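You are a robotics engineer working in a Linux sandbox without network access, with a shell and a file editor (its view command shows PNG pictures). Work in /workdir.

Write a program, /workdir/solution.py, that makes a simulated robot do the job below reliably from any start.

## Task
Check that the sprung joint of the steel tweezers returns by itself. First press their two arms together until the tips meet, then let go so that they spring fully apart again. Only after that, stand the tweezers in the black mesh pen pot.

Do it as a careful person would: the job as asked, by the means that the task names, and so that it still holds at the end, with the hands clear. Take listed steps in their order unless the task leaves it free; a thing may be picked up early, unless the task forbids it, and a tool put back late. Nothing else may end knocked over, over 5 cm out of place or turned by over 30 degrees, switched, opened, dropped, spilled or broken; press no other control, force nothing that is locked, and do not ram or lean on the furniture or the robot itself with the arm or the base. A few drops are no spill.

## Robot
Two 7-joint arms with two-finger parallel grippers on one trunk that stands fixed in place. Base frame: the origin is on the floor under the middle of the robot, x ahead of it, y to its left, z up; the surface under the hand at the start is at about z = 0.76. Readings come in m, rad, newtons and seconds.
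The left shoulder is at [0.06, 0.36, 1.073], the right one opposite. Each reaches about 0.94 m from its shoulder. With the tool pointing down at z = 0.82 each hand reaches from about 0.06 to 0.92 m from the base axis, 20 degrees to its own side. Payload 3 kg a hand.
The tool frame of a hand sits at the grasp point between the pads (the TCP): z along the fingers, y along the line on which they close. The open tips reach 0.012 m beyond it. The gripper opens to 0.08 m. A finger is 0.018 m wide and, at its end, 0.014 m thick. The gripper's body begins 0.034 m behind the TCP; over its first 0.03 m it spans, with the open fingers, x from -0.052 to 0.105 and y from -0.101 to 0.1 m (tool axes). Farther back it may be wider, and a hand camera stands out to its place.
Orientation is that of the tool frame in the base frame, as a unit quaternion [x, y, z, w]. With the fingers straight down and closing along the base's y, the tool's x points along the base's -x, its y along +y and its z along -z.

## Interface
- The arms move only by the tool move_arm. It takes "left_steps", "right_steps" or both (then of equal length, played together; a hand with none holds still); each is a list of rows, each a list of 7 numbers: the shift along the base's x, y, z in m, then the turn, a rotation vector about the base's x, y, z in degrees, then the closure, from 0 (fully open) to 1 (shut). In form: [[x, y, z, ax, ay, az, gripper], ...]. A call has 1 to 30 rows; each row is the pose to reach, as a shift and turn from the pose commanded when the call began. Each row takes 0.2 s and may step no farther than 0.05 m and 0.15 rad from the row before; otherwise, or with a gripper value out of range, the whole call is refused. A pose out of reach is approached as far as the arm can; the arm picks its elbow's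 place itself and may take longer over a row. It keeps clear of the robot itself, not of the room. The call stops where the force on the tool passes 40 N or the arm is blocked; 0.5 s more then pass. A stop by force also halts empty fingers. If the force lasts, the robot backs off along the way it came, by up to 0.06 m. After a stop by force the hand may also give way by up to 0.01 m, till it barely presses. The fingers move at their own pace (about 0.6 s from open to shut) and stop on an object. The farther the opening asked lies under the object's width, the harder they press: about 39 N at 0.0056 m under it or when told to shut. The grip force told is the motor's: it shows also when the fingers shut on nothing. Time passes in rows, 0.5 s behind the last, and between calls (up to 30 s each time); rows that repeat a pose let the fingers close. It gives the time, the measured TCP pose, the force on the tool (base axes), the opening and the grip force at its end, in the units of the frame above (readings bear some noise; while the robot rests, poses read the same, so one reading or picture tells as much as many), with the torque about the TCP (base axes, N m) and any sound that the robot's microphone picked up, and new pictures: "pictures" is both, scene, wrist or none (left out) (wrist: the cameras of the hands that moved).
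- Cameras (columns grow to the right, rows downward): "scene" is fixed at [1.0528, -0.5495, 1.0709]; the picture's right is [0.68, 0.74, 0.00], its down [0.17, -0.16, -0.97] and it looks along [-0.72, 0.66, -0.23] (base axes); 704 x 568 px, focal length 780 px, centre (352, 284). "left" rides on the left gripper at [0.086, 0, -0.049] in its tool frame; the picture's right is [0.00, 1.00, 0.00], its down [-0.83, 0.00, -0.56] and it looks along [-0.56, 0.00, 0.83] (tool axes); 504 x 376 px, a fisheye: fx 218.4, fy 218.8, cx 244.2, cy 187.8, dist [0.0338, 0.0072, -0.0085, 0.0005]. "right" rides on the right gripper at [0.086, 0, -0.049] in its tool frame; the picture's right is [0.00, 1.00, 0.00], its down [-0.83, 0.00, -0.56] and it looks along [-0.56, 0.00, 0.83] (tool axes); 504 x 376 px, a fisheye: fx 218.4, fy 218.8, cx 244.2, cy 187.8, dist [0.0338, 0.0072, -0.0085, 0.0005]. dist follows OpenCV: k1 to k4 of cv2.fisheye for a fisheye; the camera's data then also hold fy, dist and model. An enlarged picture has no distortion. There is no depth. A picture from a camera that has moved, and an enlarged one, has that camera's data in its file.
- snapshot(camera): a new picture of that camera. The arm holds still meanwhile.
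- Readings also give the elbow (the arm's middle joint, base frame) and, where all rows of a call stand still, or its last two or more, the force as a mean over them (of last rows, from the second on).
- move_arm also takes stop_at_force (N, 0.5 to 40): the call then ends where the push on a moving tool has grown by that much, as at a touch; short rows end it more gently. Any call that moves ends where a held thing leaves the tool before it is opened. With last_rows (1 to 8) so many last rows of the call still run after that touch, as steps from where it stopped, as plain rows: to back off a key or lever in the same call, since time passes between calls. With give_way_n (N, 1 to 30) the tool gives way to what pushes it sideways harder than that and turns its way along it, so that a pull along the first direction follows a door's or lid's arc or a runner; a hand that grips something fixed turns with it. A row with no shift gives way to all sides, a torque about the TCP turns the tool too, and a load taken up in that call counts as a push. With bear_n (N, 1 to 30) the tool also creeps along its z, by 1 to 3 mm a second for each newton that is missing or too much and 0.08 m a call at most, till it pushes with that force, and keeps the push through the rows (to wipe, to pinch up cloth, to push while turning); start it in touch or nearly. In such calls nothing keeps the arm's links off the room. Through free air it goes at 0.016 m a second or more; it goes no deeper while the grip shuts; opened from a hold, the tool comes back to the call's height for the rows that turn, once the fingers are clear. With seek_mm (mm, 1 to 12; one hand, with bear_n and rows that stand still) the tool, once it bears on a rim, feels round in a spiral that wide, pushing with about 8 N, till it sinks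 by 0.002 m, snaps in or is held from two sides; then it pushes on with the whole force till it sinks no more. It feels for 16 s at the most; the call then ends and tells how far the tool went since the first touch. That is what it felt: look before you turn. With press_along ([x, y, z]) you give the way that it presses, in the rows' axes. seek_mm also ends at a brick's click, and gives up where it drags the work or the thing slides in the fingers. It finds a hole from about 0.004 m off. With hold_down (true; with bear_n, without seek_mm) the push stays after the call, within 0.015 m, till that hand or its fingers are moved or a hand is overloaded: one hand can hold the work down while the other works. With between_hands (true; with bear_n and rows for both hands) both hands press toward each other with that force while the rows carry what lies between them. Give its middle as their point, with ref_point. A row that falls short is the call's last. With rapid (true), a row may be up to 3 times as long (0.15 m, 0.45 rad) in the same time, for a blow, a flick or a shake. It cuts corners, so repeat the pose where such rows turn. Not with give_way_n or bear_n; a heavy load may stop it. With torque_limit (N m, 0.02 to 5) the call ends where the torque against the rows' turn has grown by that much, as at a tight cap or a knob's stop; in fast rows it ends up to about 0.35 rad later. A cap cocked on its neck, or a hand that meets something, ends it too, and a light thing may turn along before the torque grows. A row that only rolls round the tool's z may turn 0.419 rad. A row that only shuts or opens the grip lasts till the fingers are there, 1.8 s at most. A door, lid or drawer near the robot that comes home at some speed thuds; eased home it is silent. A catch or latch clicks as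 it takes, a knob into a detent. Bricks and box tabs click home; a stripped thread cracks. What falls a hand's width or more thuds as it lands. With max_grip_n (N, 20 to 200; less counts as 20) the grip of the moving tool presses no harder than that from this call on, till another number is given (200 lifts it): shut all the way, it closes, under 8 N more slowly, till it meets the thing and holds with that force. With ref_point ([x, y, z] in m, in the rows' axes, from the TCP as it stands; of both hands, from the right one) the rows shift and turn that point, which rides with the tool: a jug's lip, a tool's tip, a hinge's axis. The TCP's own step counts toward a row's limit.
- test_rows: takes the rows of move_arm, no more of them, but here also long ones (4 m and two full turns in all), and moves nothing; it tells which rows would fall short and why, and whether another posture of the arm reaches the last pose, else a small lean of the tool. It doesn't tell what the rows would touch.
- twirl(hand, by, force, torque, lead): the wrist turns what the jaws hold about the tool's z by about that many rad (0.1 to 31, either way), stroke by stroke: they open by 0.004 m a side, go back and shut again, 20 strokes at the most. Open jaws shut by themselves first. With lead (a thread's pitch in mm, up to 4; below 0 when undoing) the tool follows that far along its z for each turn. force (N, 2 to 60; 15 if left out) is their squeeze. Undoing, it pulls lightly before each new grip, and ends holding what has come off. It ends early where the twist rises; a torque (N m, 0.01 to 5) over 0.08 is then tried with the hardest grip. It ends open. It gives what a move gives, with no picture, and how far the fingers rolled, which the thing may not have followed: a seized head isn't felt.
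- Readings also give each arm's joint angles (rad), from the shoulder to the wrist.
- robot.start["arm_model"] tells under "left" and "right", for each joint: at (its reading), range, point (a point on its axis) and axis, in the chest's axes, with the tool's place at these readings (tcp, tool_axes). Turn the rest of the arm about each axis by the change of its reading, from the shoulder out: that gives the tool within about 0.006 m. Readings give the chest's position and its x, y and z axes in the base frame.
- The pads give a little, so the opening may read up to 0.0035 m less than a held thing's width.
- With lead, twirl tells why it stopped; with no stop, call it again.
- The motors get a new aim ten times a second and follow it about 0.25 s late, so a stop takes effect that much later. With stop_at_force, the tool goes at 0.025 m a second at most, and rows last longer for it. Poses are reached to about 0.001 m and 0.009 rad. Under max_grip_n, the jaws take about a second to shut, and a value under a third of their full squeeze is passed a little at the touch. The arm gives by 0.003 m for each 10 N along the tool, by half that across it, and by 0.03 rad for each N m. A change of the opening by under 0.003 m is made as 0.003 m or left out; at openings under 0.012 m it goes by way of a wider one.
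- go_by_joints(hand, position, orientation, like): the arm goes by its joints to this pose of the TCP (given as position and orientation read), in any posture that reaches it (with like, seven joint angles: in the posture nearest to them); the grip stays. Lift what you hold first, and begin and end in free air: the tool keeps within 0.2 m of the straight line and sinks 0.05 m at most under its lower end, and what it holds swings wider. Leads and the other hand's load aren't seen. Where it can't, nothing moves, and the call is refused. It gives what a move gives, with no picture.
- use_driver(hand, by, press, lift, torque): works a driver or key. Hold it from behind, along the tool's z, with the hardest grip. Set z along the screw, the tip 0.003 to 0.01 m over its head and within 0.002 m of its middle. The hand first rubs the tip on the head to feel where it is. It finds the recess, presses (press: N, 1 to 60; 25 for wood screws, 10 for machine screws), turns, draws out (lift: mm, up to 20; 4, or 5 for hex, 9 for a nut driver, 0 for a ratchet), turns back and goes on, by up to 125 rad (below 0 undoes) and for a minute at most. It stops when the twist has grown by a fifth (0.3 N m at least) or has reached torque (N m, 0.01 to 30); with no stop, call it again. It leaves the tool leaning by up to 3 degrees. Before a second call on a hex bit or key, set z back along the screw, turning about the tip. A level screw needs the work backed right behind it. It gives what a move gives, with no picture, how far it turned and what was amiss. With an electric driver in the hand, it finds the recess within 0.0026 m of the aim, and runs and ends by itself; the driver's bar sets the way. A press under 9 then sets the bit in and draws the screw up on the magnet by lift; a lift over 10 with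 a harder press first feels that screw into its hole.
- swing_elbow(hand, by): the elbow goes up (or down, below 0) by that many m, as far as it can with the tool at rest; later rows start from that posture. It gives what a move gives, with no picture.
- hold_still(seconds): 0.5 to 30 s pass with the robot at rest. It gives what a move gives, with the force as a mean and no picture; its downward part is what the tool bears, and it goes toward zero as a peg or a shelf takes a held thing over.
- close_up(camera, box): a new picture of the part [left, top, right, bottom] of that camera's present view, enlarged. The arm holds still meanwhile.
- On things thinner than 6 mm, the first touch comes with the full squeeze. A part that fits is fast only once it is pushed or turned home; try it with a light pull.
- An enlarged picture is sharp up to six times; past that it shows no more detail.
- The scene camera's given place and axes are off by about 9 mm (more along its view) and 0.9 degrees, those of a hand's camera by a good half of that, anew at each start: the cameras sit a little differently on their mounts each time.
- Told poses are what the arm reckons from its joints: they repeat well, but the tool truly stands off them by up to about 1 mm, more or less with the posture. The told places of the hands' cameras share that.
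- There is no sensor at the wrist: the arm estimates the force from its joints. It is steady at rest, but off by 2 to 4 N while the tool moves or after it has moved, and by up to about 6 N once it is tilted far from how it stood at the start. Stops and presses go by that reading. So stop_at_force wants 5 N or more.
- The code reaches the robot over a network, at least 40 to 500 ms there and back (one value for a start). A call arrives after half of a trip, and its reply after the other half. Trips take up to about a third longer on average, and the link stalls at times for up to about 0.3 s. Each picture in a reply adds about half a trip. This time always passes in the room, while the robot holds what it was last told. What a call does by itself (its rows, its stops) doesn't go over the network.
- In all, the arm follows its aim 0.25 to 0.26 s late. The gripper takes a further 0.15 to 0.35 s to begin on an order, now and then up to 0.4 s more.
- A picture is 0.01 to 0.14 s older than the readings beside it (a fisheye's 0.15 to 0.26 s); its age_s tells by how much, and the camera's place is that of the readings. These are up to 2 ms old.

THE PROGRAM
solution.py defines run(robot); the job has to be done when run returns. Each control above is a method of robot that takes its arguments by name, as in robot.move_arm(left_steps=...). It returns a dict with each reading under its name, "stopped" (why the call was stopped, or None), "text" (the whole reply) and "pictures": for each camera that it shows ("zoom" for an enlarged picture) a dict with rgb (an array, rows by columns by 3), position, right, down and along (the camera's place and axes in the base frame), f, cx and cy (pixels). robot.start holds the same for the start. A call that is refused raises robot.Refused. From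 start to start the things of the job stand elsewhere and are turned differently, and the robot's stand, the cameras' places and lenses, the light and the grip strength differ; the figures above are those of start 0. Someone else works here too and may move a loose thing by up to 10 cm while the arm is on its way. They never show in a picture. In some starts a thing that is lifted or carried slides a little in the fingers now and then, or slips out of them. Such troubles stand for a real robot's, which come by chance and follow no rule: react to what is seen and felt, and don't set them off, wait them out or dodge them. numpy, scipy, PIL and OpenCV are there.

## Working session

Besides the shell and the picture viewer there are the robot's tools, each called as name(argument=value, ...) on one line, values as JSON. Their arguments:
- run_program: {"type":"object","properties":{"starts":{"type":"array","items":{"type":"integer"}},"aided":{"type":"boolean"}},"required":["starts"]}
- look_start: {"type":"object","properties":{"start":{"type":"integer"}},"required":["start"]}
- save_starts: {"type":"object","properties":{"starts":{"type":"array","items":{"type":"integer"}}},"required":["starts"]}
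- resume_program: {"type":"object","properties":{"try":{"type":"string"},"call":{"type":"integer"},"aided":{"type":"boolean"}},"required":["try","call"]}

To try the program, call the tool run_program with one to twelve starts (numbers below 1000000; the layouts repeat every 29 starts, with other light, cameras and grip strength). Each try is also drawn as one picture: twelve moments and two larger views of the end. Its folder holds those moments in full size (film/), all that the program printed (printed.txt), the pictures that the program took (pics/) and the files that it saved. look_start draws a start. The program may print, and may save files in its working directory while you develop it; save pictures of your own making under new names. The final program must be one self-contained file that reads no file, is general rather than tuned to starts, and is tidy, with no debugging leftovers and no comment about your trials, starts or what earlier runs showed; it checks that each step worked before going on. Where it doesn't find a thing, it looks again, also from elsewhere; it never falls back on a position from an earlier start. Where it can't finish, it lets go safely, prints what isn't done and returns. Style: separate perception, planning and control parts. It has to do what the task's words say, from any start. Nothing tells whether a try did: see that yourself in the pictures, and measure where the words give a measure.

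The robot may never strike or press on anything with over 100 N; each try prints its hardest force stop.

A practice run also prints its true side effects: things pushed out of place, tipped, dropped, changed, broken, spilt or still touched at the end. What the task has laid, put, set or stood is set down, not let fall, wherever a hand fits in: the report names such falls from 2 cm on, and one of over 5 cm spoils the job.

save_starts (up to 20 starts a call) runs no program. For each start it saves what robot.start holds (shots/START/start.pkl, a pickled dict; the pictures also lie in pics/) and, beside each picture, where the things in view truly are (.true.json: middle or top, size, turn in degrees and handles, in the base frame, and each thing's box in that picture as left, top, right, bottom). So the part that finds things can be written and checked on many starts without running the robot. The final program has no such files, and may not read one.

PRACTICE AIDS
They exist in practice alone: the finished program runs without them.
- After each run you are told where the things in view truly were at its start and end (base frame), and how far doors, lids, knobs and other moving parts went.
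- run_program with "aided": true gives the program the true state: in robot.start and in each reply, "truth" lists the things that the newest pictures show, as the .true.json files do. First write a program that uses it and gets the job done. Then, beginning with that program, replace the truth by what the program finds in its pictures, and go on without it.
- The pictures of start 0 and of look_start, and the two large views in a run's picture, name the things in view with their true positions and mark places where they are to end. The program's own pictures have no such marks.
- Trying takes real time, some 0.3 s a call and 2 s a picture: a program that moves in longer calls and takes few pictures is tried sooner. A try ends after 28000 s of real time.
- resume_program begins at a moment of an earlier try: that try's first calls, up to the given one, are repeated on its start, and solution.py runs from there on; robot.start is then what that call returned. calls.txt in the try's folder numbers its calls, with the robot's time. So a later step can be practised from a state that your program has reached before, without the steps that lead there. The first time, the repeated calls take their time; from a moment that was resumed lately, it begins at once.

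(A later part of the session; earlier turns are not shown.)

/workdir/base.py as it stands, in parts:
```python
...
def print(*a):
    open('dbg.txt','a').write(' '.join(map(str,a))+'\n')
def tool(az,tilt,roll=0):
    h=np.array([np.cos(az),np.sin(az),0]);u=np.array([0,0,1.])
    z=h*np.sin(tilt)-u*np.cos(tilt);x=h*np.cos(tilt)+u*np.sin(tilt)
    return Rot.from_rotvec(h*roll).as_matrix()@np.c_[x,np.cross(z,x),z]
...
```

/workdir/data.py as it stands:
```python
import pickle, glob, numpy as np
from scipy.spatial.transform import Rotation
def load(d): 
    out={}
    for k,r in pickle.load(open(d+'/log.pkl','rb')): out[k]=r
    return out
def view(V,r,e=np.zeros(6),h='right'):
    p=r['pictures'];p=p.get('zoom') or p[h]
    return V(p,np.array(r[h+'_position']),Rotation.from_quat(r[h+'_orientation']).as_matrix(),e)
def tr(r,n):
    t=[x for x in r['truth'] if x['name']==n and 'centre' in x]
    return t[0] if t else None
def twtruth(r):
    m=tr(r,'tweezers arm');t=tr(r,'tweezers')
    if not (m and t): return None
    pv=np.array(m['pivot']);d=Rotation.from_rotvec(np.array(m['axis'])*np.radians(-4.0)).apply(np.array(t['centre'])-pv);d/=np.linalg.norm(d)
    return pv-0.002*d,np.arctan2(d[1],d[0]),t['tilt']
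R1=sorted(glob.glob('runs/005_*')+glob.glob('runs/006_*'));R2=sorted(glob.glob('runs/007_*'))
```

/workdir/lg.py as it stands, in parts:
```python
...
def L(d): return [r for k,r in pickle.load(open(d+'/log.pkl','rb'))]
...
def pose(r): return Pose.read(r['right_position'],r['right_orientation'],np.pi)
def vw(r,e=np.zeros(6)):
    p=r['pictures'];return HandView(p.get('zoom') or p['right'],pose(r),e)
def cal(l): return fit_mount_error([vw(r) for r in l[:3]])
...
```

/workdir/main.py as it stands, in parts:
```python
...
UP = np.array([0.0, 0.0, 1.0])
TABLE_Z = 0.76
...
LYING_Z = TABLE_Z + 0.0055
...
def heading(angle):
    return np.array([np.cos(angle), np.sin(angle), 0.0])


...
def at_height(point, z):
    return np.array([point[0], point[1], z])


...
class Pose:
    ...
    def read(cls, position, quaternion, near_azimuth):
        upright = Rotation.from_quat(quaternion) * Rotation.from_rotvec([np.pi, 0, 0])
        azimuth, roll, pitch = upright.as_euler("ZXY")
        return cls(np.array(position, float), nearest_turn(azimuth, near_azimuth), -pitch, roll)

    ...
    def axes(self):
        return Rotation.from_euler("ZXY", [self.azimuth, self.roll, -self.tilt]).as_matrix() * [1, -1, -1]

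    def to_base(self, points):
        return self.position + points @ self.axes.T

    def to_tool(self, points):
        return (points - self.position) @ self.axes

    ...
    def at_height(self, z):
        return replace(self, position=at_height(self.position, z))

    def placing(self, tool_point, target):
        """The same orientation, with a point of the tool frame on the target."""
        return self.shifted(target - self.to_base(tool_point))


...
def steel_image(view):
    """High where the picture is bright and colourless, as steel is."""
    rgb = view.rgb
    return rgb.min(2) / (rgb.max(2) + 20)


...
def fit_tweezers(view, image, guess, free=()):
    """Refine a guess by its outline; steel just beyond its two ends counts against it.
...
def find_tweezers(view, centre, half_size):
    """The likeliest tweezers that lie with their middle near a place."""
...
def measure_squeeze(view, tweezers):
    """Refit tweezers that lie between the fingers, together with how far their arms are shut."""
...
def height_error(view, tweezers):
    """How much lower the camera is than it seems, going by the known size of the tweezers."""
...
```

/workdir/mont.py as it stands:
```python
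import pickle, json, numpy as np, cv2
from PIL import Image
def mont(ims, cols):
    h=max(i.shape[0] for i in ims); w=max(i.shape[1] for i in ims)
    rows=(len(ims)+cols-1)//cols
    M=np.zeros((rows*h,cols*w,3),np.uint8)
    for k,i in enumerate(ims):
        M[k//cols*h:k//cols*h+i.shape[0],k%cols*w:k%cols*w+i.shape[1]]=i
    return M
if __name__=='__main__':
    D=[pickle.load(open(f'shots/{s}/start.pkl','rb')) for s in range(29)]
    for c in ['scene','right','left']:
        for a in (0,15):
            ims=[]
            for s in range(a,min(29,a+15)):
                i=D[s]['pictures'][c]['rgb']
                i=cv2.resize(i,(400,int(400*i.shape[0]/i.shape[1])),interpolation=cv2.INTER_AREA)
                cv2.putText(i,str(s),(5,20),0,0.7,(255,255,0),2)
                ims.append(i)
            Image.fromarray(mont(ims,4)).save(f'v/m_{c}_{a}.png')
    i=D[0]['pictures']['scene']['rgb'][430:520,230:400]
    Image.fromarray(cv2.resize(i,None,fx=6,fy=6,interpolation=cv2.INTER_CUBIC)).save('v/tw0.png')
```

```bash
cd /workdir; sed -n 1,520p main.py
```

```text
"""Test the spring of the steel tweezers, then stand them in the black mesh pen pot.

The right hand does the job by its own camera; the left hand keeps out of its way.
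Lengths are in m and angles in rad, in the base frame unless said otherwise.
"""
from dataclasses import dataclass, replace
from itertools import combinations, product

import cv2
import numpy as np
from scipy.optimize import least_squares
from scipy.spatial.transform import Rotation

# ---------------------------------------------------------------------------------------------
# Geometry
# ---------------------------------------------------------------------------------------------

UP = np.array([0.0, 0.0, 1.0])
TABLE_Z = 0.76
LENGTH = 0.124
LYING_Z = TABLE_Z + 0.0055
FULL_SPREAD = np.radians(4.0)
POT_RADIUS = 0.04
POT_FLOOR_Z = TABLE_Z + 0.004
RIM_Z = TABLE_Z + 0.096


def heading(angle):
    return np.array([np.cos(angle), np.sin(angle), 0.0])


def turn_about(axis, angle):
    return Rotation.from_rotvec(axis * angle).as_matrix()


def nearest_turn(angle, near):
    """The angle plus those whole turns that bring it nearest to another."""
    return near + (angle - near + np.pi) % (2 * np.pi) - np.pi


def at_height(point, z):
    return np.array([point[0], point[1], z])


def circle(count):
    return np.array([heading(angle) for angle in np.arange(count) * 2 * np.pi / count])


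def plane_grid(centre, half_size, step, z):
    ticks = np.arange(-half_size, half_size + step / 2, step)
    x, y = np.meshgrid(centre[0] + ticks, centre[1] + ticks)
    return np.dstack([x, y, np.full_like(x, z)])


@dataclass(frozen=True)
class Pose:
    """A pose of the tool. Its camera side faces the azimuth, the fingers tilt from straight
    down toward that side, and the whole rolls about that level direction."""

    position: np.ndarray
    azimuth: float
    tilt: float = 0.0
    roll: float = 0.0

    @classmethod
    def read(cls, position, quaternion, near_azimuth):
        upright = Rotation.from_quat(quaternion) * Rotation.from_rotvec([np.pi, 0, 0])
        azimuth, roll, pitch = upright.as_euler("ZXY")
        return cls(np.array(position, float), nearest_turn(azimuth, near_azimuth), -pitch, roll)

    @property
    def angles(self):
        return np.array([self.azimuth, self.tilt, self.roll])

    @property
    def axes(self):
        return Rotation.from_euler("ZXY", [self.azimuth, self.roll, -self.tilt]).as_matrix() * [1, -1, -1]

    def to_base(self, points):
        return self.position + points @ self.axes.T

    def to_tool(self, points):
        return (points - self.position) @ self.axes

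    def shifted(self, shift):
        return replace(self, position=self.position + shift)

    def at_height(self, z):
        return replace(self, position=at_height(self.position, z))

    def placing(self, tool_point, target):
        """The same orientation, with a point of the tool frame on the target."""
        return self.shifted(target - self.to_base(tool_point))


# ---------------------------------------------------------------------------------------------
# Perception: the camera
# ---------------------------------------------------------------------------------------------

class View:
    """A picture and the place it was taken from."""

    def __init__(self, picture):
        self.picture = picture
        self.origin = np.asarray(picture["position"])
        self.axes = np.column_stack([picture[name] for name in ("right", "down", "along")])

    @property
    def rgb(self):
        return np.asarray(self.picture["rgb"], np.float32)

    def project(self, points):
        lens = self.picture
        x, y, z = np.moveaxis((points - self.origin) @ self.axes, -1, 0)
        if lens.get("model") == "fisheye":
            radius = np.hypot(x, y) + 1e-12
            angle = np.arctan2(radius, z)
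            scale = angle * np.polyval([*lens["dist"][::-1], 1.0], angle ** 2) / radius
            scale = np.where(angle < 1.1, scale, 1e4)
        else:
            scale = 1.0 / np.maximum(z, 1e-4)
        return np.stack([lens["cx"] + lens["f"] * scale * x,
                         lens["cy"] + lens.get("fy", lens["f"]) * scale * y], -1)

    def sample(self, image, points):
        """What a grey image of this view shows at an array of points; NaN outside the picture."""
        pixels = np.clip(self.project(points) - 0.5, -9, 9999).astype(np.float32)
        return cv2.remap(image, pixels, None, cv2.INTER_LINEAR, borderValue=np.nan)

    def sample_clear(self, image, points):
        """As sample, but also NaN where the camera's own carrier may be in the way."""
        return np.where(self.hides(points), np.float32(np.nan), self.sample(image, points))

    def hides(self, points):
        return False


class HandView(View):
    """A picture of a hand camera, with the pose of the tool and the error of the camera's mount."""

    def __init__(self, picture, tool, mount_error):
        super().__init__(picture)
        self.tool = tool
        self.origin = self.origin + tool.axes @ mount_error[:3]
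        self.axes = Rotation.from_rotvec(tool.axes @ mount_error[3:]).as_matrix() @ self.axes

    def hides(self, points):
        """Whether the rays to these points pass the fingertips or behind them."""
        eye = self.tool.to_tool(self.origin)
        rays = self.tool.to_tool(points) - eye
        return rays[..., 0] * (0.016 - eye[2]) < (0.014 - eye[0]) * rays[..., 2]


def table_texture(view, grid):
    """The table's fine pattern on a grid, at an even contrast, and where on the grid it is seen."""
    grey = view.sample_clear(np.log(view.rgb.mean(2) + 10), grid)
    seen = cv2.erode(np.uint8(np.isfinite(grey)), np.ones((25, 25)))
    grey = np.nan_to_num(grey)
    detail = cv2.GaussianBlur(grey, (0, 0), 1.2) - cv2.GaussianBlur(grey, (0, 0), 6)
    return detail / (np.sqrt(cv2.GaussianBlur(detail ** 2, (0, 0), 8)) + 0.01), seen


def matched_rays(a, b):
    """The rays of two views, each in its camera's axes, toward the same spots of the table."""
    step, search = 0.001, 35
    grid = plane_grid((a.origin + b.origin) / 2, 0.25, step, TABLE_Z)
    (first, seen_a), (second, seen_b) = table_texture(a, grid), table_texture(b, grid)
    spots = cv2.goodFeaturesToTrack(first, 300, 0.02, 9, mask=seen_a & seen_b, blockSize=9)
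    if spots is None:
        return np.zeros((2, 0, 3))
    # The whole pictures are aligned first, so that a repeating pattern cannot lead the spots astray.
    coarse_a, coarse_b = (cv2.GaussianBlur(image, (0, 0), 2) for image in (first * seen_a, second * seen_b))
    overlap = cv2.matchTemplate(np.pad(coarse_b, search), coarse_a, cv2.TM_CCORR)
    shift = np.float32(cv2.minMaxLoc(overlap)[3]) - search
    first, second = (np.uint8(np.clip(128 + 40 * image, 0, 255)) for image in (first, second))
    flow = dict(winSize=(25, 25), maxLevel=1, flags=cv2.OPTFLOW_USE_INITIAL_FLOW)
    there, found, error = cv2.calcOpticalFlowPyrLK(first, second, spots, spots + shift, **flow)
    back = cv2.calcOpticalFlowPyrLK(second, first, there, there - shift, **flow)[0]
    good = (found[:, 0] > 0) & (error[:, 0] < 16) & (np.linalg.norm(back - spots, axis=2)[:, 0] < 0.5)
    return [(grid[0, 0] + step * np.pad(pixels[good, 0], ((0, 0), (0, 1))) - view.origin) @ view.axes
            for view, pixels in ((a, spots), (b, there))]


def fit_mount_error(views):
    """The shift and turn of the camera on its mount with which the views agree best on the table."""
    pairs = [(a, b, *matched_rays(a, b)) for a, b in combinations(views, 2)]

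    def on_table(view, rays, x):
        view = HandView(view.picture, view.tool, x[:6])
        rays = rays @ view.axes.T
        slopes = rays[:, :2] / rays[:, 2:]
        return view.origin[:2] + slopes * (TABLE_Z + x[6] - view.origin[2]), slopes

    def misfit(x):
        parts = [x / [0.005, 0.005, 0.005, 0.01, 0.01, 0.01, 0.002]]
        for a, b, rays_a, rays_b in pairs:
            (at_a, slopes_a), (at_b, slopes_b) = on_table(a, rays_a, x), on_table(b, rays_b, x)
            gap, parallax = at_a - at_b, slopes_a - slopes_b
            height = -(gap * parallax).sum(1) / ((parallax ** 2).sum(1) + 0.04)
            parts += [(gap + height[:, None] * parallax).ravel() / 0.0006, height / 0.003]
        return np.concatenate(parts)

    x = np.zeros(7)
    for loss in ("soft_l1", "cauchy"):
        x = least_squares(misfit, x, loss=loss, x_scale=0.005).x
    return x[:6]


def climb(score, start, steps, rounds=6):
    """Maximise a function that scores many rows of parameters at once, on ever finer grids."""
    best, steps = np.array(start, float), np.array(steps, float)
    offsets = np.array(list(product(*[(0, -1, 1, -2, 2) if step else (0,) for step in steps])))
    for _ in range(rounds):
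        tries = best + offsets * steps
        scores = score(tries)
        best, steps = tries[np.argmax(scores)], steps * 0.55
    return best, float(scores.max())


# ---------------------------------------------------------------------------------------------
# Perception: the tweezers
# ---------------------------------------------------------------------------------------------

FLAT, BENT_LEFT, BENT_RIGHT = 0, 1, -1


@dataclass(frozen=True)
class Tweezers:
    """Tweezers that lie flat, or on edge with their tips bent to one side."""

    heel: np.ndarray
    azimuth: float
    lie: int
    score: float = 0.0      # how much of the outline a picture bore out, up to 1
    squeeze: float = 0.0    # 0 when fully apart, about 1 when the tips meet

    def point(self, along):
        return self.heel + along * heading(self.azimuth)

    @property
    def centre(self):
        return self.point(LENGTH / 2)

    def distance(self, other):
        return max(np.linalg.norm(self.point(s) - other.point(s)) for s in (0, LENGTH))


def outline(lie, pitch_mm=2.5):
    """Cross-sections of the tweezers as seen from above.

    Gives their places (along from the heel, left, up), their half widths and their arm
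    (1 left, -1 right, 0 both). The tables are in mm."""
    if lie == FLAT:
        s = np.arange(1, 123, pitch_mm)
        half = np.interp(s, [0, 25, 70, 108, 124], [3.7, 4.1, 4.1, 2, 0.5])
        rows = [[s, 0 * s, np.interp(s, [0, 25, 108], [1, 4, 6]), half, 0 * s]]
    else:
        rows = []
        for arm, bend, tip in ((1, 106.5, 122), (-1, 109, 123.5)):
            s = np.arange(1, tip, pitch_mm)
            left = np.interp(s, [0, 25, 70, bend, tip], [0.9 * arm, 4 * arm, 4.7 * arm, 5 * arm, 5 * arm + 5.1])
            half = np.interp(s, [bend, tip], [0.8, 0.4])
            rows.append([s, lie * left, np.interp(s, [70, 124], [4, 0.5]), half, 0 * s + lie * arm])
    table = np.hstack(rows).T
    return table[:, :3] / 1000, table[:, 3] / 1000, table[:, 4]


def steel_image(view):
    """High where the picture is bright and colourless, as steel is."""
    rgb = view.rgb
    return rgb.min(2) / (rgb.max(2) + 20)


def stripe_evidence(view, image, centres, across, half):
    """How far the image stands out from both of its sides at each cross-section: -0.2 to 1."""
    inner = np.maximum(half - 0.001, 0)[:, None] * across
    outer = (half + 0.0012)[:, None] * across
    steps = [view.sample(image, centres + side * inner) - view.sample(image, centres + side * outer)
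             for side in (1, -1)]
    return np.tanh(np.maximum(np.nan_to_num(np.minimum(*steps)) / 0.15, -0.2))


def fit_tweezers(view, image, guess, free=()):
    """Refine a guess by its outline; steel just beyond its two ends counts against it.

    Its place and azimuth are always fitted; "squeeze" and "nearer" (toward the camera) if named."""
    places, half, arm = outline(guess.lie)
    beyond = np.array([[s, 0, 0.002] for s in (-0.002, -0.004, -0.006, 0.127, 0.129, 0.131)])
    weights = np.r_[np.full(len(half), 1 / len(half)), np.full(6, -0.015)]
    places, half, arm = np.r_[places, beyond], np.r_[half, [half[0]] * 3, [0.0005] * 3], np.r_[arm, np.zeros(6)]
    along, left = heading(guess.azimuth), heading(guess.azimuth + np.pi / 2)
    to_camera = (view.origin - guess.centre) / (view.origin - guess.centre)[2]
    s = places[:, 0] - LENGTH / 2

    def score(tries):
        slide, shift, turn, squeeze, nearer = tries.T[..., None, None]
        t = places[:, 1:2] - (arm * places[:, 0])[:, None] * squeeze * FULL_SPREAD / 2 + shift + turn * s[:, None]
        centres = guess.centre + (s[:, None] + slide) * along + t * left + places[:, 2:] * UP + nearer * to_camera
        return stripe_evidence(view, image, centres, left, half) @ weights

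    steps = [0.003, 0.0008, 0.015, 0.25 * ("squeeze" in free), 0.004 * ("nearer" in free)]
    (slide, shift, turn, squeeze, nearer), best = climb(score, [0, 0, 0, guess.squeeze, 0], steps)
    centre, azimuth = guess.centre + slide * along + shift * left + nearer * to_camera, guess.azimuth + turn
    return Tweezers(centre - LENGTH / 2 * heading(azimuth), azimuth, guess.lie, best, squeeze)


def tweezers_guesses(view, image, centre, half_size):
    """Rough places of lying tweezers: the best of each outline, slid over the table at each turn."""
    step, guesses = 0.001, []
    margin = int(LENGTH / 2 / step) + 1
    square = plane_grid(np.zeros(2), half_size + LENGTH / 2, step, 0.0)
    size = len(square) - 2 * margin
    outlines = {lie: outline(lie, 6) for lie in (FLAT, BENT_LEFT)}
    for turn in np.radians(np.arange(0, 180, 2.5)):
        grid = square @ turn_about(UP, turn).T + at_height(centre, LYING_Z)
        top = cv2.blur(np.nan_to_num(view.sample_clear(image, grid + 0.004 * UP), nan=1.0), (5, 1))
        stripes = {}
        for inner, outer in ((0, 2), (1, 4), (2, 5), (3, 6)):
            steps = [np.roll(top, side * inner, 0) - np.roll(top, side * outer, 0) for side in (1, -1)]
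            stripes[inner + 1] = cv2.dilate(np.tanh(np.maximum(np.minimum(*steps), 0) / 0.1), np.ones((3, 1)))
        for (lie, (places, half, _)), way in product(outlines.items(), (1, -1)):
            total = 0
            for (s, t, _), width in zip(places, half):
                column, row = (margin + round(v / step) for v in (way * (s - LENGTH / 2), t))
                total = total + stripes[max(1, round(width / step))][row:row + size, column:column + size]
            _, peak, _, (column, row) = cv2.minMaxLoc(total / len(half))
            azimuth = turn + np.pi * (way < 0)
            heel = grid[row + margin, column + margin] - LENGTH / 2 * heading(azimuth)
            guesses.append(Tweezers(heel, azimuth, lie, peak))
    return sorted(guesses, key=lambda guess: -guess.score)


def find_tweezers(view, centre, half_size):
    """The likeliest tweezers that lie with their middle near a place."""
    image = steel_image(view)
    guesses = tweezers_guesses(view, image, centre, half_size)

    def best_of(tries):
        return max((fit_tweezers(view, image, guess) for guess in tries), key=lambda fit: fit.score)

    flat = [guess for guess in guesses if guess.lie == FLAT][:6]
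    on_edge = [guess for guess in guesses if guess.lie != FLAT][:6]
    best = best_of(flat + on_edge + [replace(guess, lie=BENT_RIGHT) for guess in on_edge])
    reversed_ = replace(best, heel=best.point(LENGTH), azimuth=best.azimuth + np.pi)
    return best_of(replace(way, lie=lie) for way in (best, reversed_) for lie in (FLAT, BENT_LEFT, BENT_RIGHT))


def measure_squeeze(view, tweezers):
    """Refit tweezers that lie between the fingers, together with how far their arms are shut."""
    image = steel_image(view)
    guesses = [replace(tweezers, heel=tweezers.heel + shift * heading(tweezers.azimuth + np.pi / 2), squeeze=squeeze)
               for shift, squeeze in product((0, -0.003, 0.003), (0, 1))]
    free = () if tweezers.lie == FLAT else ("squeeze",)
    return max((fit_tweezers(view, image, guess, free) for guess in guesses), key=lambda fit: fit.score)


def height_error(view, tweezers):
    """How much lower the camera is than it seems, going by the known size of the tweezers."""
    image = steel_image(view)
    guesses = [replace(tweezers, heel=tweezers.point(slide), lie=lie)
               for slide, lie in product((-0.005, 0.005), (FLAT, BENT_LEFT, BENT_RIGHT))]
    best = max((fit_tweezers(view, image, guess, ("nearer",)) for guess in guesses), key=lambda fit: fit.score)
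    height_error.best=best
    return best.heel[2] - tweezers.heel[2]


def heel_evidence(views, pot):
    """How clearly all views show the bright end of a heel at one place just above the pot's rim."""
    levels = [plane_grid(pot.centre, 0.06, 0.001, z) for z in RIM_Z + np.arange(0.012, 0.036, 0.002)]
    evidence = []
    for view in views:
        brightness = np.log(view.rgb.min(2) + 20)
        tops = [cv2.blur(np.nan_to_num(view.sample_clear(brightness, grid), nan=0.0), (3, 3)) for grid in levels]
        evidence.append([cv2.morphologyEx(top, cv2.MORPH_TOPHAT, np.ones((11, 11))) for top in tops])
    return float(np.min(evidence, axis=0).max())


# ---------------------------------------------------------------------------------------------
# Perception: the pot
# ---------------------------------------------------------------------------------------------

@dataclass(frozen=True)
class Pot:
    centre: np.ndarray
    score: float    # how much of the rim and the foot a picture bore out, up to 1


def blackness_image(view):
    """High where the picture is dark and colourless, as the pot is."""
    rgb = view.rgb
    return -np.log(2 * rgb.max(2) - rgb.min(2) + 20)


def pot_evidence(view, image, centres, count):
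    """For pots at these places, how well the picture shows a thin black rim and a black foot."""

    def ring(radius, z):
        middles = np.c_[centres[:, :2], np.full(len(centres), z)]
        return view.sample_clear(image, middles[:, None] + (POT_RADIUS + radius) * circle(count))

    rim = ring(-0.001, RIM_Z) - np.maximum(ring(-0.007, RIM_Z), ring(0.005, RIM_Z))
    foot = ring(-0.004, POT_FLOOR_Z) - ring(0.004, POT_FLOOR_Z)
    return np.maximum(np.tanh(np.nan_to_num(np.c_[rim, foot]) / 0.3), -0.2).mean(1)


def find_pot(view, centre, half_size):
    """The likeliest upright pot near a place."""
    image = blackness_image(view)
    places = plane_grid(centre, half_size, 0.004, TABLE_Z)
    scores = np.concatenate([pot_evidence(view, image, row, 24) for row in places])
    fits = [climb(lambda tries: pot_evidence(view, image, tries, 72), place[:2], [0.002, 0.002], 4)
            for place in places.reshape(-1, 3)[np.argsort(-scores)[:8]]]
    place, score = max(fits, key=lambda fit: fit[1])
    return Pot(at_height(place, TABLE_Z), score)


# ---------------------------------------------------------------------------------------------
# Planning
# ---------------------------------------------------------------------------------------------

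SHOULDER = np.array([0.06, -0.36, 1.073])
PARKED = np.array([0.35, 0.66, 1.12])           # where the left hand waits
WORK_SPOT = np.array([0.60, -0.15, TABLE_Z])    # in front of the right arm; looking begins here
WORK_AREA = np.array([[0.22, -0.45], [0.85, 0.50]])
CAMERA = np.array([0.086, 0.0, -0.049])         # tool frame
CLEAR_SIGHT = np.array([-0.42, 0.0, 0.91])      # from the camera, well past the fingertips
HAND_BOXES = np.array([[[-0.012, -0.04, -0.034], [0.012, 0.04, 0.012]],     # fingers
                       [[-0.04, -0.105, -0.11], [0.04, 0.105, -0.034]],     # body
                       [[0.04, -0.03, -0.11], [0.11, 0.03, -0.03]],         # camera
                       [[-0.07, -0.07, -0.3], [0.07, 0.07, -0.11]]])        # wrist

SAFE_Z = RIM_Z + 0.045          # the hand passes over the pot
OVER_Z = TABLE_Z + 0.04         # the fingertips pass over lying tweezers
GRASP_TILT = np.radians(35)     # toward the tips, so that these can later point down
SQUEEZE_AT = 0.06               # from the heel: the ribs
HOLD_AT = 0.028                 # from the heel: clear of the taper, yet at the rim when stood
LEAN = np.radians(12)           # of the tweezers as they are set down
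SIDE_LEAN = np.radians(-3)


def polar_from_shoulder(point):
    x, y = (point - SHOULDER)[:2]
    return np.hypot(x, y), np.arctan2(y, x)


def path(start, waypoints, step, turn):
    """Poses through the waypoints, no farther apart than the step and the turn."""
    poses = []
    for end in waypoints:
        shift, swing = end.position - start.position, end.angles - start.angles
        count = max(1, int(np.ceil(max(np.linalg.norm(shift) / step, np.linalg.norm(swing) / turn))))
        poses += [Pose(start.position + shift * part, *(start.angles + swing * part))
                  for part in np.arange(1, count + 1) / count]
        start = end
    return poses


def overhead_route(start, end):
    """Up, across above the pot's height, and down."""
    return [pose.at_height(max(pose.position[2], SAFE_Z)) for pose in (start, end)] + [end]


def looking_pose(spot, azimuth, tilt, distance):
    return Pose(np.zeros(3), azimuth, tilt).placing(CAMERA + distance * CLEAR_SIGHT, at_height(spot, TABLE_Z))


def looking_poses(spot, distance):
    """Poses from which the camera sees a spot from above, leaning away from the robot's dark stand."""
    inward = polar_from_shoulder(spot)[1] + np.pi
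    return [looking_pose(spot, inward + aside, tilt, distance)
            for tilt in np.radians([15, 0, -15]) for aside in np.radians([0, -55, 55])]


def search_spots(likely):
    """Spots whose views cover the work area, those nearest to the likely place first."""
    spots = plane_grid(likely, 0.8, 0.2, TABLE_Z).reshape(-1, 3)
    inside = ((spots[:, :2] > WORK_AREA[0] - 0.08) & (spots[:, :2] < WORK_AREA[1] + 0.08)).all(1)
    return sorted(spots[inside], key=lambda spot: np.linalg.norm(spot - likely))


def clears_pot(pose, pot):
    """Whether the hand can come straight down to the pose without touching the pot."""
    heights = np.arange(TABLE_Z - 0.1, RIM_Z + 0.005, 0.01)
    wall = np.concatenate([at_height(pot.centre, z) + (POT_RADIUS + 0.008) * circle(24) for z in heights])
    wall = pose.to_tool(wall)[:, None]
    return not ((wall > HAND_BOXES[:, 0]) & (wall < HAND_BOXES[:, 1])).all(2).any()


def grasp_pose(tweezers, along):
    """Over the tweezers, the fingers on either side of them and pointing toward their tips."""
    place = at_height(tweezers.point(along), OVER_Z)
    inward = polar_from_shoulder(place)[1] + np.pi
    return Pose(place, nearest_turn(tweezers.azimuth, inward), GRASP_TILT)


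@dataclass(frozen=True)
class Hold:
    """How the tweezers sit in the hand: their tips and their direction, in the tool frame."""

    tips: np.ndarray
    along: np.ndarray


@dataclass(frozen=True)
class Placing:
    """The poses for standing held tweezers in the pot."""

    look: Pose
    hover: Pose
    down: Pose


def placings(pot, hold):
    """Ways to stand the held tweezers in the pot, the handiest for the arm first."""
    distance, bearing = polar_from_shoulder(pot.centre)
    handiest = bearing + np.pi + np.radians(np.interp(distance, [0.3, 0.55, 0.85], [140, 90, 30]))
    tilt = np.arctan2(hold.along[2], hold.along[0]) - np.pi / 2 + LEAN
    for azimuth in handiest + np.radians([0, -20, 20, -40, 40]):
        upright = Pose(np.zeros(3), azimuth, tilt, SIDE_LEAN)
        tips_below = -upright.to_base(hold.tips)[2]
```

```bash
cd /workdir; sed -n 520,1100p main.py
```

```text
        tips_below = -upright.to_base(hold.tips)[2]
        middle = pot.centre - 0.006 * heading(azimuth)
        down = upright.shifted(at_height(middle, POT_FLOOR_Z + 0.001 + tips_below))
        hover = down.at_height(RIM_Z + 0.025 + tips_below)
        look = replace(upright, tilt=np.radians(-15)).placing(hold.tips, hover.to_base(hold.tips))
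        yield Placing(look, hover, down)


# ---------------------------------------------------------------------------------------------
# Control: one arm
# ---------------------------------------------------------------------------------------------

OPEN, ASTRIDE, LOOSE, SHUT = 0.0, 0.6, 0.825, 1.0


class Arm:
    """The moves, the grip and the camera of one arm."""

    def __init__(self, robot, side):
        self.robot, self.side = robot, side
        self.closure = OPEN
        self.mount_error = np.zeros(6)
        self.pose = Pose(np.zeros(3), np.pi)
        self._note(robot.start)
        self.first_view = HandView(robot.start["pictures"][side], self.pose, self.mount_error)

    def _note(self, reply):
        position, quaternion = reply[f"{self.side}_position"], reply[f"{self.side}_orientation"]
        self.pose = Pose.read(position, quaternion, self.pose.azimuth)
        self.width = reply[f"{self.side}_gripper_width"]
        self.stopped = reply["stopped"]

    def _steps(self, poses):
        """Poses as rows; the rotation vectors run on past half a turn without a jump."""
        rows, last = [], np.zeros(3)
        for pose in poses:
            turn = Rotation.from_matrix(pose.axes @ self.pose.axes.T).as_rotvec(degrees=True)
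            other_way = turn * (1 - 360 / max(np.linalg.norm(turn), 1e-6))
            last = min(turn, other_way, key=lambda way: np.linalg.norm(way - last))
            rows.append(np.r_[pose.position - self.pose.position, last, self.closure].tolist())
        return {f"{self.side}_steps": rows}

    def reaches(self, waypoints):
        reply = self.robot.test_rows(**self._steps(path(self.pose, waypoints, 0.3, 0.6)))
        return "every row is in reach" in reply["text"]

    def move(self, *waypoints, step=0.04, **guard):
        """Go through the waypoints; tells whether the hand got to the last one."""
        poses = path(self.pose, waypoints, step, 0.12)
        poses.append(poses[-1])
        for first in range(0, len(poses), 24):
            part = poses[first:first + 24]
            self._note(self.robot.move_arm(**self._steps(part), **guard))
            missed = np.linalg.norm(self.pose.position - part[-1].position) > 0.006
            if self.stopped or missed or np.linalg.norm(self.pose.angles - part[-1].angles) > 0.025:
                return False
        return True

    def grip(self, closure, **limit):
        self.closure = closure
        self._note(self.robot.move_arm(**self._steps([self.pose] * 4), **limit))

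    def look(self):
        picture = self.robot.snapshot(camera=self.side)["pictures"][self.side]
        return HandView(picture, self.pose, self.mount_error)

    def look_closely(self, centre, radius):
        """An enlarged picture of a level disc."""
        edge = self.first_view.tool.to_base(self.pose.to_tool(centre + radius * circle(24)))
        pixels = self.first_view.project(edge)
        size = np.array(self.first_view.rgb.shape[1::-1])
        low = np.clip(pixels.min(0), 0.06 * size, 0.7 * size)
        high = np.clip(pixels.max(0), low + 0.2 * size, 0.94 * size)
        reply = self.robot.close_up(camera=self.side, box=[int(v) for v in (*low, *high)])
        return HandView(reply["pictures"]["zoom"], self.pose, self.mount_error)


# ---------------------------------------------------------------------------------------------
# Control: the job
# ---------------------------------------------------------------------------------------------

ATTEMPTS = 5
TWEEZERS_SEEN = 0.62    # least scores that count as a sighting
TWEEZERS_HINTED = 0.4
POT_SEEN = 0.4
POT_HINTED = 0.25
POT_STILL_THERE = 0.2
HEEL_SEEN = 0.45


class Unfinished(Exception):
    """The job cannot go on."""


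class Job:
    def __init__(self, robot):
        self.arm, self.idle_arm = Arm(robot, "right"), Arm(robot, "left")
        self.tweezers = self.pot = self.hold = None

    # Getting about and finding things

    def travel(self, poses):
        """Go overhead to the first of the poses that is in reach; tells whether that worked."""
        for pose in poses:
            route = overhead_route(self.arm.pose, pose)
            if self.arm.reaches(route):
                return self.arm.move(*route)
        return False

    def prepare(self):
        """Clear the left hand away, find how the camera sits on its mount, and find both things."""
        self.idle_arm.move(replace(self.idle_arm.pose, position=PARKED))
        views = [self.arm.first_view]
        for azimuth, distance in ((np.pi, 0.3), (np.pi / 2, 0.23)):
            if not self.travel([looking_pose(WORK_SPOT, azimuth, GRASP_TILT, distance)]):
                raise Unfinished("the hand cannot get a view of the table")
            views.append(self.arm.look_closely(WORK_SPOT, 0.65 * distance))
        self.arm.mount_error = fit_mount_error(views)
        self.search_pot()
        self.search_tweezers(WORK_SPOT)

    def search(self, name, find, likely, hinted, seen):
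        """Look over the table spot by spot, and once more from right above at anything promising."""
        for spot in search_spots(likely):
            for _ in range(2):
                if not self.travel(looking_poses(spot, 0.31)):
                    break
                found = find(spot)
                if found.score > seen:
                    return found
                if found.score < hinted:
                    break
                spot = at_height(found.centre, TABLE_Z)
        raise Unfinished(f"the {name} cannot be found")

    def search_pot(self):
        scene = View(self.arm.robot.snapshot(camera="scene")["pictures"]["scene"])
        likely = find_pot(scene, WORK_AREA.mean(0), 0.48).centre
        self.pot = self.search("pen pot", lambda spot: find_pot(self.arm.look(), spot, 0.2),
                               likely, POT_HINTED, POT_SEEN)

    def search_tweezers(self, likely):
        self.tweezers = self.search("tweezers", lambda spot: find_tweezers(self.arm.look_closely(spot, 0.19), spot, 0.14),
                                    likely, TWEEZERS_HINTED, TWEEZERS_SEEN)

    # Taking the tweezers between the fingers

    def see_tweezers(self, half_size):
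        """Look for the tweezers around their last known place; tells whether they were seen."""
        spot = self.tweezers.centre
        seen = find_tweezers(self.arm.look_closely(spot, half_size + 0.07), spot, half_size)
        if seen.score > TWEEZERS_SEEN:
            self.tweezers = seen
        return seen.score > TWEEZERS_SEEN

    def come_over(self, along):
        """Bring the open fingers over the tweezers, and follow these if they have been moved."""
        self.arm.grip(ASTRIDE)
        for _ in range(2 * ATTEMPTS):
            expected, over = self.tweezers, grasp_pose(self.tweezers, along)
            if not clears_pot(over, self.pot):
                raise Unfinished("the tweezers lie too near the pot")
            if np.linalg.norm(self.arm.pose.position - over.position) < 0.05:
                arrived = self.arm.move(self.arm.pose.at_height(OVER_Z), over, stop_at_force=10)
            else:
                if not self.travel([over.at_height(SAFE_Z)]):
                    raise Unfinished("the tweezers lie out of reach")
                if not self.see_tweezers(0.12):
                    self.search_tweezers(expected.centre)
                if self.tweezers.distance(expected) > 0.01:
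                    continue
                expected, over = self.tweezers, grasp_pose(self.tweezers, along)
                arrived = self.arm.move(over.at_height(OVER_Z + 0.03)) and self.arm.move(over, stop_at_force=10)
            if not (arrived and self.see_tweezers(0.02)):
                self.arm.move(self.arm.pose.at_height(SAFE_Z))
            elif self.tweezers.distance(expected) < 0.005:
                return grasp_pose(self.tweezers, along)
        raise Unfinished("the hand cannot get over the tweezers")

    def touch_down(self, pose):
        """Lower the hand under a pose until it feels the surface, and ease off."""
        if self.arm.move(pose, pose.at_height(TABLE_Z + 0.025), step=0.003, stop_at_force=6):
            self.arm.move(pose.at_height(TABLE_Z + 0.01), step=0.0012, stop_at_force=6)
        self.arm.move(self.arm.pose.shifted(0.001 * UP))

    def read_squeeze(self):
        """The tweezers as they lie between the fingers, or None if they are not seen there."""
        expected = replace(self.tweezers, heel=self.tweezers.heel)
        seen = measure_squeeze(self.arm.look_closely(expected.centre, 0.07), expected)
        return seen if seen.score > 0.5 else None

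    def straddle(self, along):
        """Set the open fingers down on either side of the tweezers; gives these as seen there."""
        for _ in range(ATTEMPTS):
            self.touch_down(self.come_over(along))
            seen = self.read_squeeze()
            if seen and np.linalg.norm((seen.point(along) - self.arm.pose.position)[:2]) < 0.005:
                self.tweezers = seen
                return seen
            self.arm.move(self.arm.pose.at_height(SAFE_Z))
        raise Unfinished("the fingers cannot get astride the tweezers")

    def has_tweezers(self):
        return self.arm.closure == SHUT and 0.003 < self.arm.width < 0.012

    # The steps of the job

    def test_spring(self):
        """Press the arms together where the tweezers lie, let go, and see them spring apart."""
        for _ in range(ATTEMPTS):
            before = self.straddle(SQUEEZE_AT)
            self.arm.grip(SHUT, max_grip_n=20)
            pressed = self.read_squeeze() if self.has_tweezers() else None
            self.arm.grip(ASTRIDE)
            after = self.read_squeeze()
            self.tweezers = after or before
            if pressed and after and pressed.squeeze > 0.8 and after.squeeze < max(before.squeeze, 0) + 0.12:
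                return
        raise Unfinished("the tips were not seen to meet and to spring apart again")

    def pick_up(self):
        for _ in range(ATTEMPTS):
            self.straddle(HOLD_AT)
            self.arm.grip(SHUT, max_grip_n=200)
            seen = self.read_squeeze() if self.has_tweezers() else None
            if seen:
                pose = self.arm.pose
                self.hold = Hold(pose.to_tool(seen.point(LENGTH)), heading(seen.azimuth) @ pose.axes)
                self.arm.move(pose.at_height(SAFE_Z + 0.01), step=0.025)
                if self.has_tweezers():
                    return
        raise Unfinished("the tweezers do not stay in the fingers")

    def aim_at_pot(self):
        """Carry the tips over the pot until two looks agree on its place; None if they are lost."""
        for _ in range(2 * ATTEMPTS):
            for placing in placings(self.pot, self.hold):
                if self.arm.reaches([placing.look, placing.hover, placing.down]):
                    break
            else:
                raise Unfinished("the pot is out of reach")
            arrived = self.arm.move(placing.look)
            if not self.has_tweezers():
                return None
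            if not arrived:
                continue
            view, expected = self.arm.look(), self.pot
            still_there, anywhere = (find_pot(view, expected.centre, size) for size in (0.006, 0.13))
            if still_there.score > max(POT_STILL_THERE, anywhere.score - 0.1):
                self.pot = still_there
            elif anywhere.score > POT_SEEN:
                self.pot = anywhere
                continue
            else:
                self.search_pot()
                continue
            shift = self.pot.centre - expected.centre
            return Placing(*(pose.shifted(shift) for pose in (placing.look, placing.hover, placing.down)))
        raise Unfinished("the pot's place cannot be made sure")

    def lower_into_pot(self, placing):
        """Tells whether the held tweezers have come to the floor of the pot."""
        if self.arm.move(placing.hover) and self.arm.move(placing.down.shifted(0.01 * UP), stop_at_force=8):
            self.arm.move(placing.down, step=0.002, stop_at_force=5)
        low_enough = self.arm.pose.position[2] < placing.down.position[2] + 0.012
        return (low_enough and self.has_tweezers()
                and find_pot(self.arm.look(), self.pot.centre, 0.008).score > POT_STILL_THERE)

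    def release_and_withdraw(self):
        self.arm.grip(LOOSE)
        pose = self.arm.pose
        back = pose.shifted(0.02 * UP - 0.03 * pose.axes[:, 2])
        self.arm.move(back, step=0.01)
        self.arm.move(back.shifted(0.1 * UP))

    def stands_in_pot(self):
        """Whether two views show the pot upright, with the heel of the tweezers above its rim."""
        views = []
        for aside in (-0.02, 0.02):
            azimuth = self.arm.pose.azimuth
            side = aside * heading(azimuth + np.pi / 2)
            poses = [looking_pose(self.pot.centre - 0.04 * heading(azimuth), azimuth, tilt, 0.32).shifted(side)
                     for tilt in np.radians([15, 0, -15])]
            self.travel(poses)
            views.append(self.arm.look_closely(at_height(self.pot.centre, RIM_Z), 0.085))
        pot = max((find_pot(view, self.pot.centre, 0.03) for view in views), key=lambda pot: pot.score)
        return pot.score > POT_STILL_THERE and heel_evidence(views, pot) > HEEL_SEEN

    def stand_in_pot(self):
        for _ in range(ATTEMPTS):
            if not self.has_tweezers():
                self.pick_up()
            placing = self.aim_at_pot()
            if placing and self.lower_into_pot(placing):
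                self.release_and_withdraw()
            else:
                self.arm.move(self.arm.pose.at_height(SAFE_Z + 0.08))
            if not self.has_tweezers():
                lost_over = at_height(self.arm.pose.position, TABLE_Z)
                if self.stands_in_pot():
                    return
                self.search_tweezers(lost_over)
        raise Unfinished("the tweezers would not go into the pot")

    def let_go_safely(self):
        """Lay down what the hand still holds, where it came from, and lift the hand clear."""
        if self.has_tweezers():
            over = grasp_pose(self.tweezers, HOLD_AT)
            self.travel([over])
            self.touch_down(self.arm.pose)
        self.arm.grip(ASTRIDE)
        self.arm.move(self.arm.pose.at_height(max(self.arm.pose.position[2], SAFE_Z)))


def run(robot):
    job = Job(robot)
    steps = [("find the tweezers and the pot", job.prepare),
             ("test the spring of the tweezers", job.test_spring),
             ("stand the tweezers in the pot", job.stand_in_pot)]
    for index, (_, step) in enumerate(steps):
        try:
            step()
        except (Unfinished, robot.Refused) as reason:
            job.let_go_safely()
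            print(f"Not done: {'; '.join(name for name, _ in steps[index:])} ({reason}).")
            return
    print("Done: the tips met and sprang apart, and the tweezers stand in the pot.")
```

```bash
cd /workdir; cat lg.py; echo ------; cat pv.py; echo ------; cat t10.py; echo ------; ls runs | tail -40; ls runs/010_*101* ; cat runs/010_*606*/dbg.txt
```

```text
import pickle,sys,numpy as np
from main import *
def L(d): return [r for k,r in pickle.load(open(d+'/log.pkl','rb'))]
def tr(r,n):
    t=[x for x in r.get('truth',[]) if x['name']==n and 'centre' in x]
    return t[0] if t else None
def pose(r): return Pose.read(r['right_position'],r['right_orientation'],np.pi)
def vw(r,e=np.zeros(6)):
    p=r['pictures'];return HandView(p.get('zoom') or p['right'],pose(r),e)
def cal(l): return fit_mount_error([vw(r) for r in l[:3]])
if __name__=='__main__':
    for d in sys.argv[2:]:
        l=L(d);print(d)
        for i,r in list(enumerate(l))[-int(sys.argv[1]):]:
            p=pose(r);t=tr(r,'tweezers');a=tr(r,'tweezers arm');q=tr(r,'pen pot')
            print(i,r['t'],p.position,np.degrees(p.angles).round(1),r['right_gripper_width'],r['right_wrist_force'],q and q['centre'],t and (t['centre'],t['tilt']),a and (p.to_tool(np.array(a['pivot']))*1e3).round())
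------
import sys,cv2,numpy as np
from PIL import Image
from mont import mont
from lg import L
out=sys.argv[1];cols=int(sys.argv[2]);W=int(sys.argv[3]);idx=[int(i) for i in sys.argv[4].split(',')];ims=[]
for d in sys.argv[5:]:
    l=L(d)
    for i in idx:
        if i>=len(l): continue
        im=list(l[i]['pictures'].values())[0]['rgb'];s=W/max(im.shape[:2])
        im=cv2.resize(im,None,fx=s,fy=s,interpolation=cv2.INTER_AREA if s<1 else cv2.INTER_CUBIC)
        cv2.putText(im,'%s #%d'%(d.split('start')[-1],i%len(l)),(5,15),0,0.5,(255,255,0),1);ims.append(im)
Image.fromarray(mont(ims,cols)).save(out)
------
from lg import *
from data import load,R1,twtruth
np.set_printoptions(suppress=True,linewidth=170)
def st(r,h):
    m=tr(r,'tweezers arm');t=tr(r,'tweezers');P=np.array(tr(r,'pen pot')['centre'])
    if not(m and t): return '-'
    pv=np.array(m['pivot']);d=Rotation.from_rotvec(np.array(m['axis'])*np.radians(-4.0)).apply(np.array(t['centre'])-pv);d/=np.linalg.norm(d)
    tip=pv+0.121*d-P;l=np.cross(UP,h)
    return 'lean %2.0f tip(%3.0f %3.0f) ax%3.0f'%(np.degrees(np.arccos(-d[2])),tip@h*1e3,tip@l*1e3,np.degrees(np.arccos(abs(np.array(m['axis'])@h))))
for d in R1[4:]:
    l=load(d);p=pose(l['down']);h=heading(p.azimuth)
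    print(d[14:],np.degrees(p.angles[1:]).round(),round(p.position[2],4),' | '.join(st(l[k],h) for k in ('down','free','end')))
for d in ('runs/009_start22','runs/009_start23','runs/009_start27'):
    l=L(d);p=pose(l[-3]);h=heading(p.azimuth);print(d[14:],st(l[-3],h),'|',st(l[-2],h),'|',st(l[-1],h))
------
003_start0
004_start0
005_start0
005_start1
005_start22
005_start26
006_start10
006_start11
006_start12
006_start13
006_start2
006_start3
006_start4
006_start5
006_start6
006_start7
006_start8
006_start9
007_start14
007_start15
007_start16
007_start17
007_start18
007_start19
008_start20
008_start21
008_start22
009_start22
009_start23
009_start27
010_start101
010_start202
010_start303
010_start404
010_start505
010_start606
calls.txt
dbg.txt
film
film.png
log.pkl
pics
printed.txt
solution.py
   0.0 prepare
  11.5     fit_mount_error [ 6.9 -6.1 -4.4 -3.1 -3.4 10. ] 0.3s pic 2
  11.5 search_pot
  11.5     find_pot POT([270.2 -81.6] sc0.43) 0.4s pic 3
  17.7     find_pot POT([301.3 -76.5] sc0.69) 0.2s pic 4
  17.7 search_tweezers [ 600. -150.  760.]
  21.0     find_tweezers TW([ 578.7 -217.4] az81.5 lie1 sc0.91 sq0.00) 1.1s pic 5
  21.0 test_spring
  21.0 straddle 0.060
  21.0 come_over 0.060
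  28.7     find_tweezers TW([ 578.1 -218.3] az81.7 lie1 sc0.87 sq0.00) 0.9s pic 6
  32.7     find_tweezers TW([ 578.9 -217.8] az81.8 lie1 sc0.74 sq0.00) 0.4s pic 7
  32.7 come_over -> P([ 587.4 -158.5  800. ] [81.8 35.   0. ])
  32.7 touch_down P([ 587.4 -158.5  800. ] [81.8 35.   0. ])
  37.7       stop 23 stopped in row 9 (right hand): the force on the tool changed by as much as was asked; the commanded pose now l [0.5877, -0.1583, 0.7771] 0.032
  38.6     measure_squeeze TW([ 580.3 -216.1] az82.6 lie1 sc0.83 sq-0.24) 0.3s pic 8
  38.6 straddle -> TW([ 580.3 -216.1] az82.6 lie1 sc0.83 sq-0.24)
  42.1     measure_squeeze TW([ 578.8 -218.6] az81.6 lie1 sc0.73 sq0.88) 0.2s pic 9
  44.0     measure_squeeze TW([ 578.9 -218.8] az81.7 lie1 sc0.83 sq-0.24) 0.3s pic 10
  44.0 stand_in_pot
  44.0 pick_up
  44.0 straddle 0.028
  44.0 come_over 0.028
  48.9     find_tweezers TW([ 577.8 -224.4] az81.7 lie-1 sc0.87 sq0.00) 0.5s pic 11
  50.6     find_tweezers TW([ 578.1 -225.4] az81.8 lie-1 sc0.87 sq0.00) 0.4s pic 12
  50.6 come_over -> P([ 582.1 -197.7  800. ] [81.8 35.   0. ])
  50.6 touch_down P([ 582.1 -197.7  800. ] [81.8 35.   0. ])
  55.8       stop 36 stopped in row 10 (right hand): the force on the tool changed by as much as was asked; the commanded pose now  [0.5825, -0.1979, 0.7771] 0.0324
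  56.8     measure_squeeze TW([ 578.5 -222.8] az82.1 lie-1 sc0.91 sq-0.18) 0.2s pic 13
  56.8 straddle -> TW([ 578.5 -222.8] az82.1 lie-1 sc0.91 sq-0.18)
  58.9     measure_squeeze TW([ 578.8 -221.6] az82.2 lie-1 sc0.76 sq0.83) 0.3s pic 14
  61.2 aim_at_pot
  70.7     find_pot POT([302.5 -76.8] sc0.72) 0.1s pic 15
  70.7     find_pot POT([302.5 -76.8] sc0.72) 0.1s pic 15
  70.7 aim_at_pot -> Placing
  70.7 lower_into_pot Placing
  79.6       stop 48 stopped in row 6 (right hand): the force on the tool changed by as much as was asked; the commanded pose now l [0.2968, -0.0755, 0.8682] 0.0072
  79.6     find_pot POT([296.  -76.3] sc0.32) 0.1s pic 16
  79.6 lower_into_pot -> True
  79.6 release_and_withdraw
  84.4 stands_in_pot
  88.9     find_pot POT([299.3 -76. ] sc0.65) 0.1s pic 18
  88.9     find_pot POT([298.1 -76.9] sc0.70) 0.1s pic 18
  88.9     heel_evidence 1.183 0.0s pic 18
  88.9 stands_in_pot -> True
```

```bash
cd /workdir; cp main.py main_v1.py; python3 - <<'E'
import re
s=open('main.py').read()
def rep(a,b,n=1):
    global s
    assert s.count(a)==n,(a,s.count(a))
    s=s.replace(a,b)
rep("    height_error.best=best\n","")
rep('''        self.axes = Rotation.from_rotvec(tool.axes @ mount_error[3:]).as_matrix() @ self.axes

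''','''        self.axes = Rotation.from_rotvec(tool.axes @ mount_error[3:]).as_matrix() @ self.axes

    def carried_to(self, tool):
        """The same picture, as if the hand had stood elsewhere with all that it shows."""
        view = copy(self)
        view.tool, view.origin = tool, tool.to_base(self.tool.to_tool(self.origin))
        view.axes = tool.axes @ self.tool.axes.T @ self.axes
        return view

''')
rep("from dataclasses import","from copy import copy\nfrom dataclasses import")
rep('''@dataclass(frozen=True)
class Hold:
    """How the tweezers sit in the hand: their tips and their direction, in the tool frame."""

    tips: np.ndarray
    along: np.ndarray


''','')
rep('''def outline(lie, pitch_mm=2.5):''','''@dataclass(frozen=True)
class Hold:
    """How tweezers sit in the hand, told by the pose that the hand would have if they lay on the table."""

    pose: Pose
    tweezers: Tweezers

    def point(self, along):
        """A point of the tweezers, in the tool frame."""
        return self.pose.to_tool(self.tweezers.point(along))

    def pivoted(self, angle):
        pinch = at_height(self.pose.position, LYING_Z)
        tilted = replace(self.pose, tilt=self.pose.tilt + angle)
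        return replace(self, pose=tilted.placing(self.pose.to_tool(pinch), pinch))


def outline(lie, pitch_mm=2.5):''')
rep('''def heel_evidence(''','''def measure_hold(view, hold):
    """Refit held tweezers, which may have slid between the fingers or pivoted there."""
    image = steel_image(view)
    holds = [hold.pivoted(angle) for angle in np.radians(np.arange(-20, 70, 2.5))]
    fits = [Hold(hold.pose, fit_tweezers(view.carried_to(hold.pose), image, hold.tweezers)) for hold in holds]
    return max(fits, key=lambda fit: fit.tweezers.score)


def heel_evidence(''')
open('main.py','w').write(s)
E
cat > t11.py <<'E'
from lg import *
import time,glob
np.set_printoptions(suppress=True,linewidth=200,precision=2)
for d in sorted(glob.glob('runs/010_*')):
    l=L(d);e=cal(l);n=len(l)
    vo=vw(l[11],e);tw=find_tweezers(vo,at_height(vo.tool.position,TABLE_Z)+0.034*heading(vo.tool.azimuth),0.02)
    hs=[]
    for _ in range(2):
        h=height_error(vo,tw);e[:3]-=h*UP@vo.tool.axes;vo=vw(l[11],e);tw=find_tweezers(vo,tw.centre,0.02);hs.append(h)
    vg=vw(l[n-5],e);seen=measure_squeeze(vg,tw)
    hold=Hold(vg.tool,seen);v=vw(l[n-4],e);im=steel_image(v)
    t=time.time();m=measure_hold(v,hold)
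    print(d,np.array(hs)*1e3,'grip at %.1f'%((vg.tool.position-seen.heel)@heading(seen.azimuth)*1e3),'sc %.2f'%seen.score,'-> piv %.1f slide %.1f sc %.2f'%(np.degrees(m.pose.tilt-hold.pose.tilt),(m.tweezers.heel-seen.heel)@heading(seen.azimuth)*1e3,m.tweezers.score),'%.1fs'%(time.time()-t))
    print(np.array([fit_tweezers(v.carried_to(hold.pivoted(a).pose),im,seen).score for a in np.radians(np.arange(-20,70,5))]))
E
python3 t11.py
```

```text
runs/010_start101 [-2.17  0.06] grip at 26.9 sc 0.82 -> piv 17.5 slide 13.0 sc 0.68 0.4s
[0.46 0.46 0.51 0.54 0.58 0.6  0.64 0.68 0.59 0.58 0.48 0.42 0.34 0.28 0.24 0.21 0.19 0.17]
runs/010_start202 [0. 0.] grip at 28.8 sc 0.81 -> piv 15.0 slide 13.0 sc 0.83 0.4s
[0.63 0.66 0.7  0.74 0.76 0.78 0.79 0.83 0.72 0.74 0.74 0.61 0.52 0.47 0.41 0.38 0.36 0.35]
runs/010_start303 [-1.88 -0.12] grip at 27.7 sc 0.81 -> piv 15.0 slide 11.6 sc 0.72 0.4s
[0.46 0.49 0.52 0.56 0.58 0.63 0.67 0.72 0.66 0.66 0.64 0.53 0.48 0.43 0.32 0.36 0.3  0.31]
runs/010_start404 [-0.02 -0.03] grip at 28.8 sc 0.82 -> piv 15.0 slide 9.1 sc 0.90 0.4s
[0.68 0.69 0.69 0.73 0.75 0.81 0.87 0.9  0.79 0.82 0.79 0.67 0.6  0.5  0.51 0.47 0.45 0.46]
runs/010_start505 [2.71 0.  ] grip at 28.0 sc 0.81 -> piv 12.5 slide 10.0 sc 0.59 0.4s
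[0.37 0.42 0.44 0.48 0.53 0.56 0.58 0.59 0.5  0.44 0.35 0.29 0.21 0.18 0.14 0.11 0.09 0.07]
runs/010_start606 [ 7.06 -0.03] grip at 19.7 sc 0.84 -> piv 10.0 slide 8.5 sc 0.61 0.4s
[0.37 0.38 0.44 0.43 0.53 0.58 0.61 0.52 0.44 0.38 0.33 0.3  0.25 0.22 0.18 0.15 0.12 0.1 ]
```

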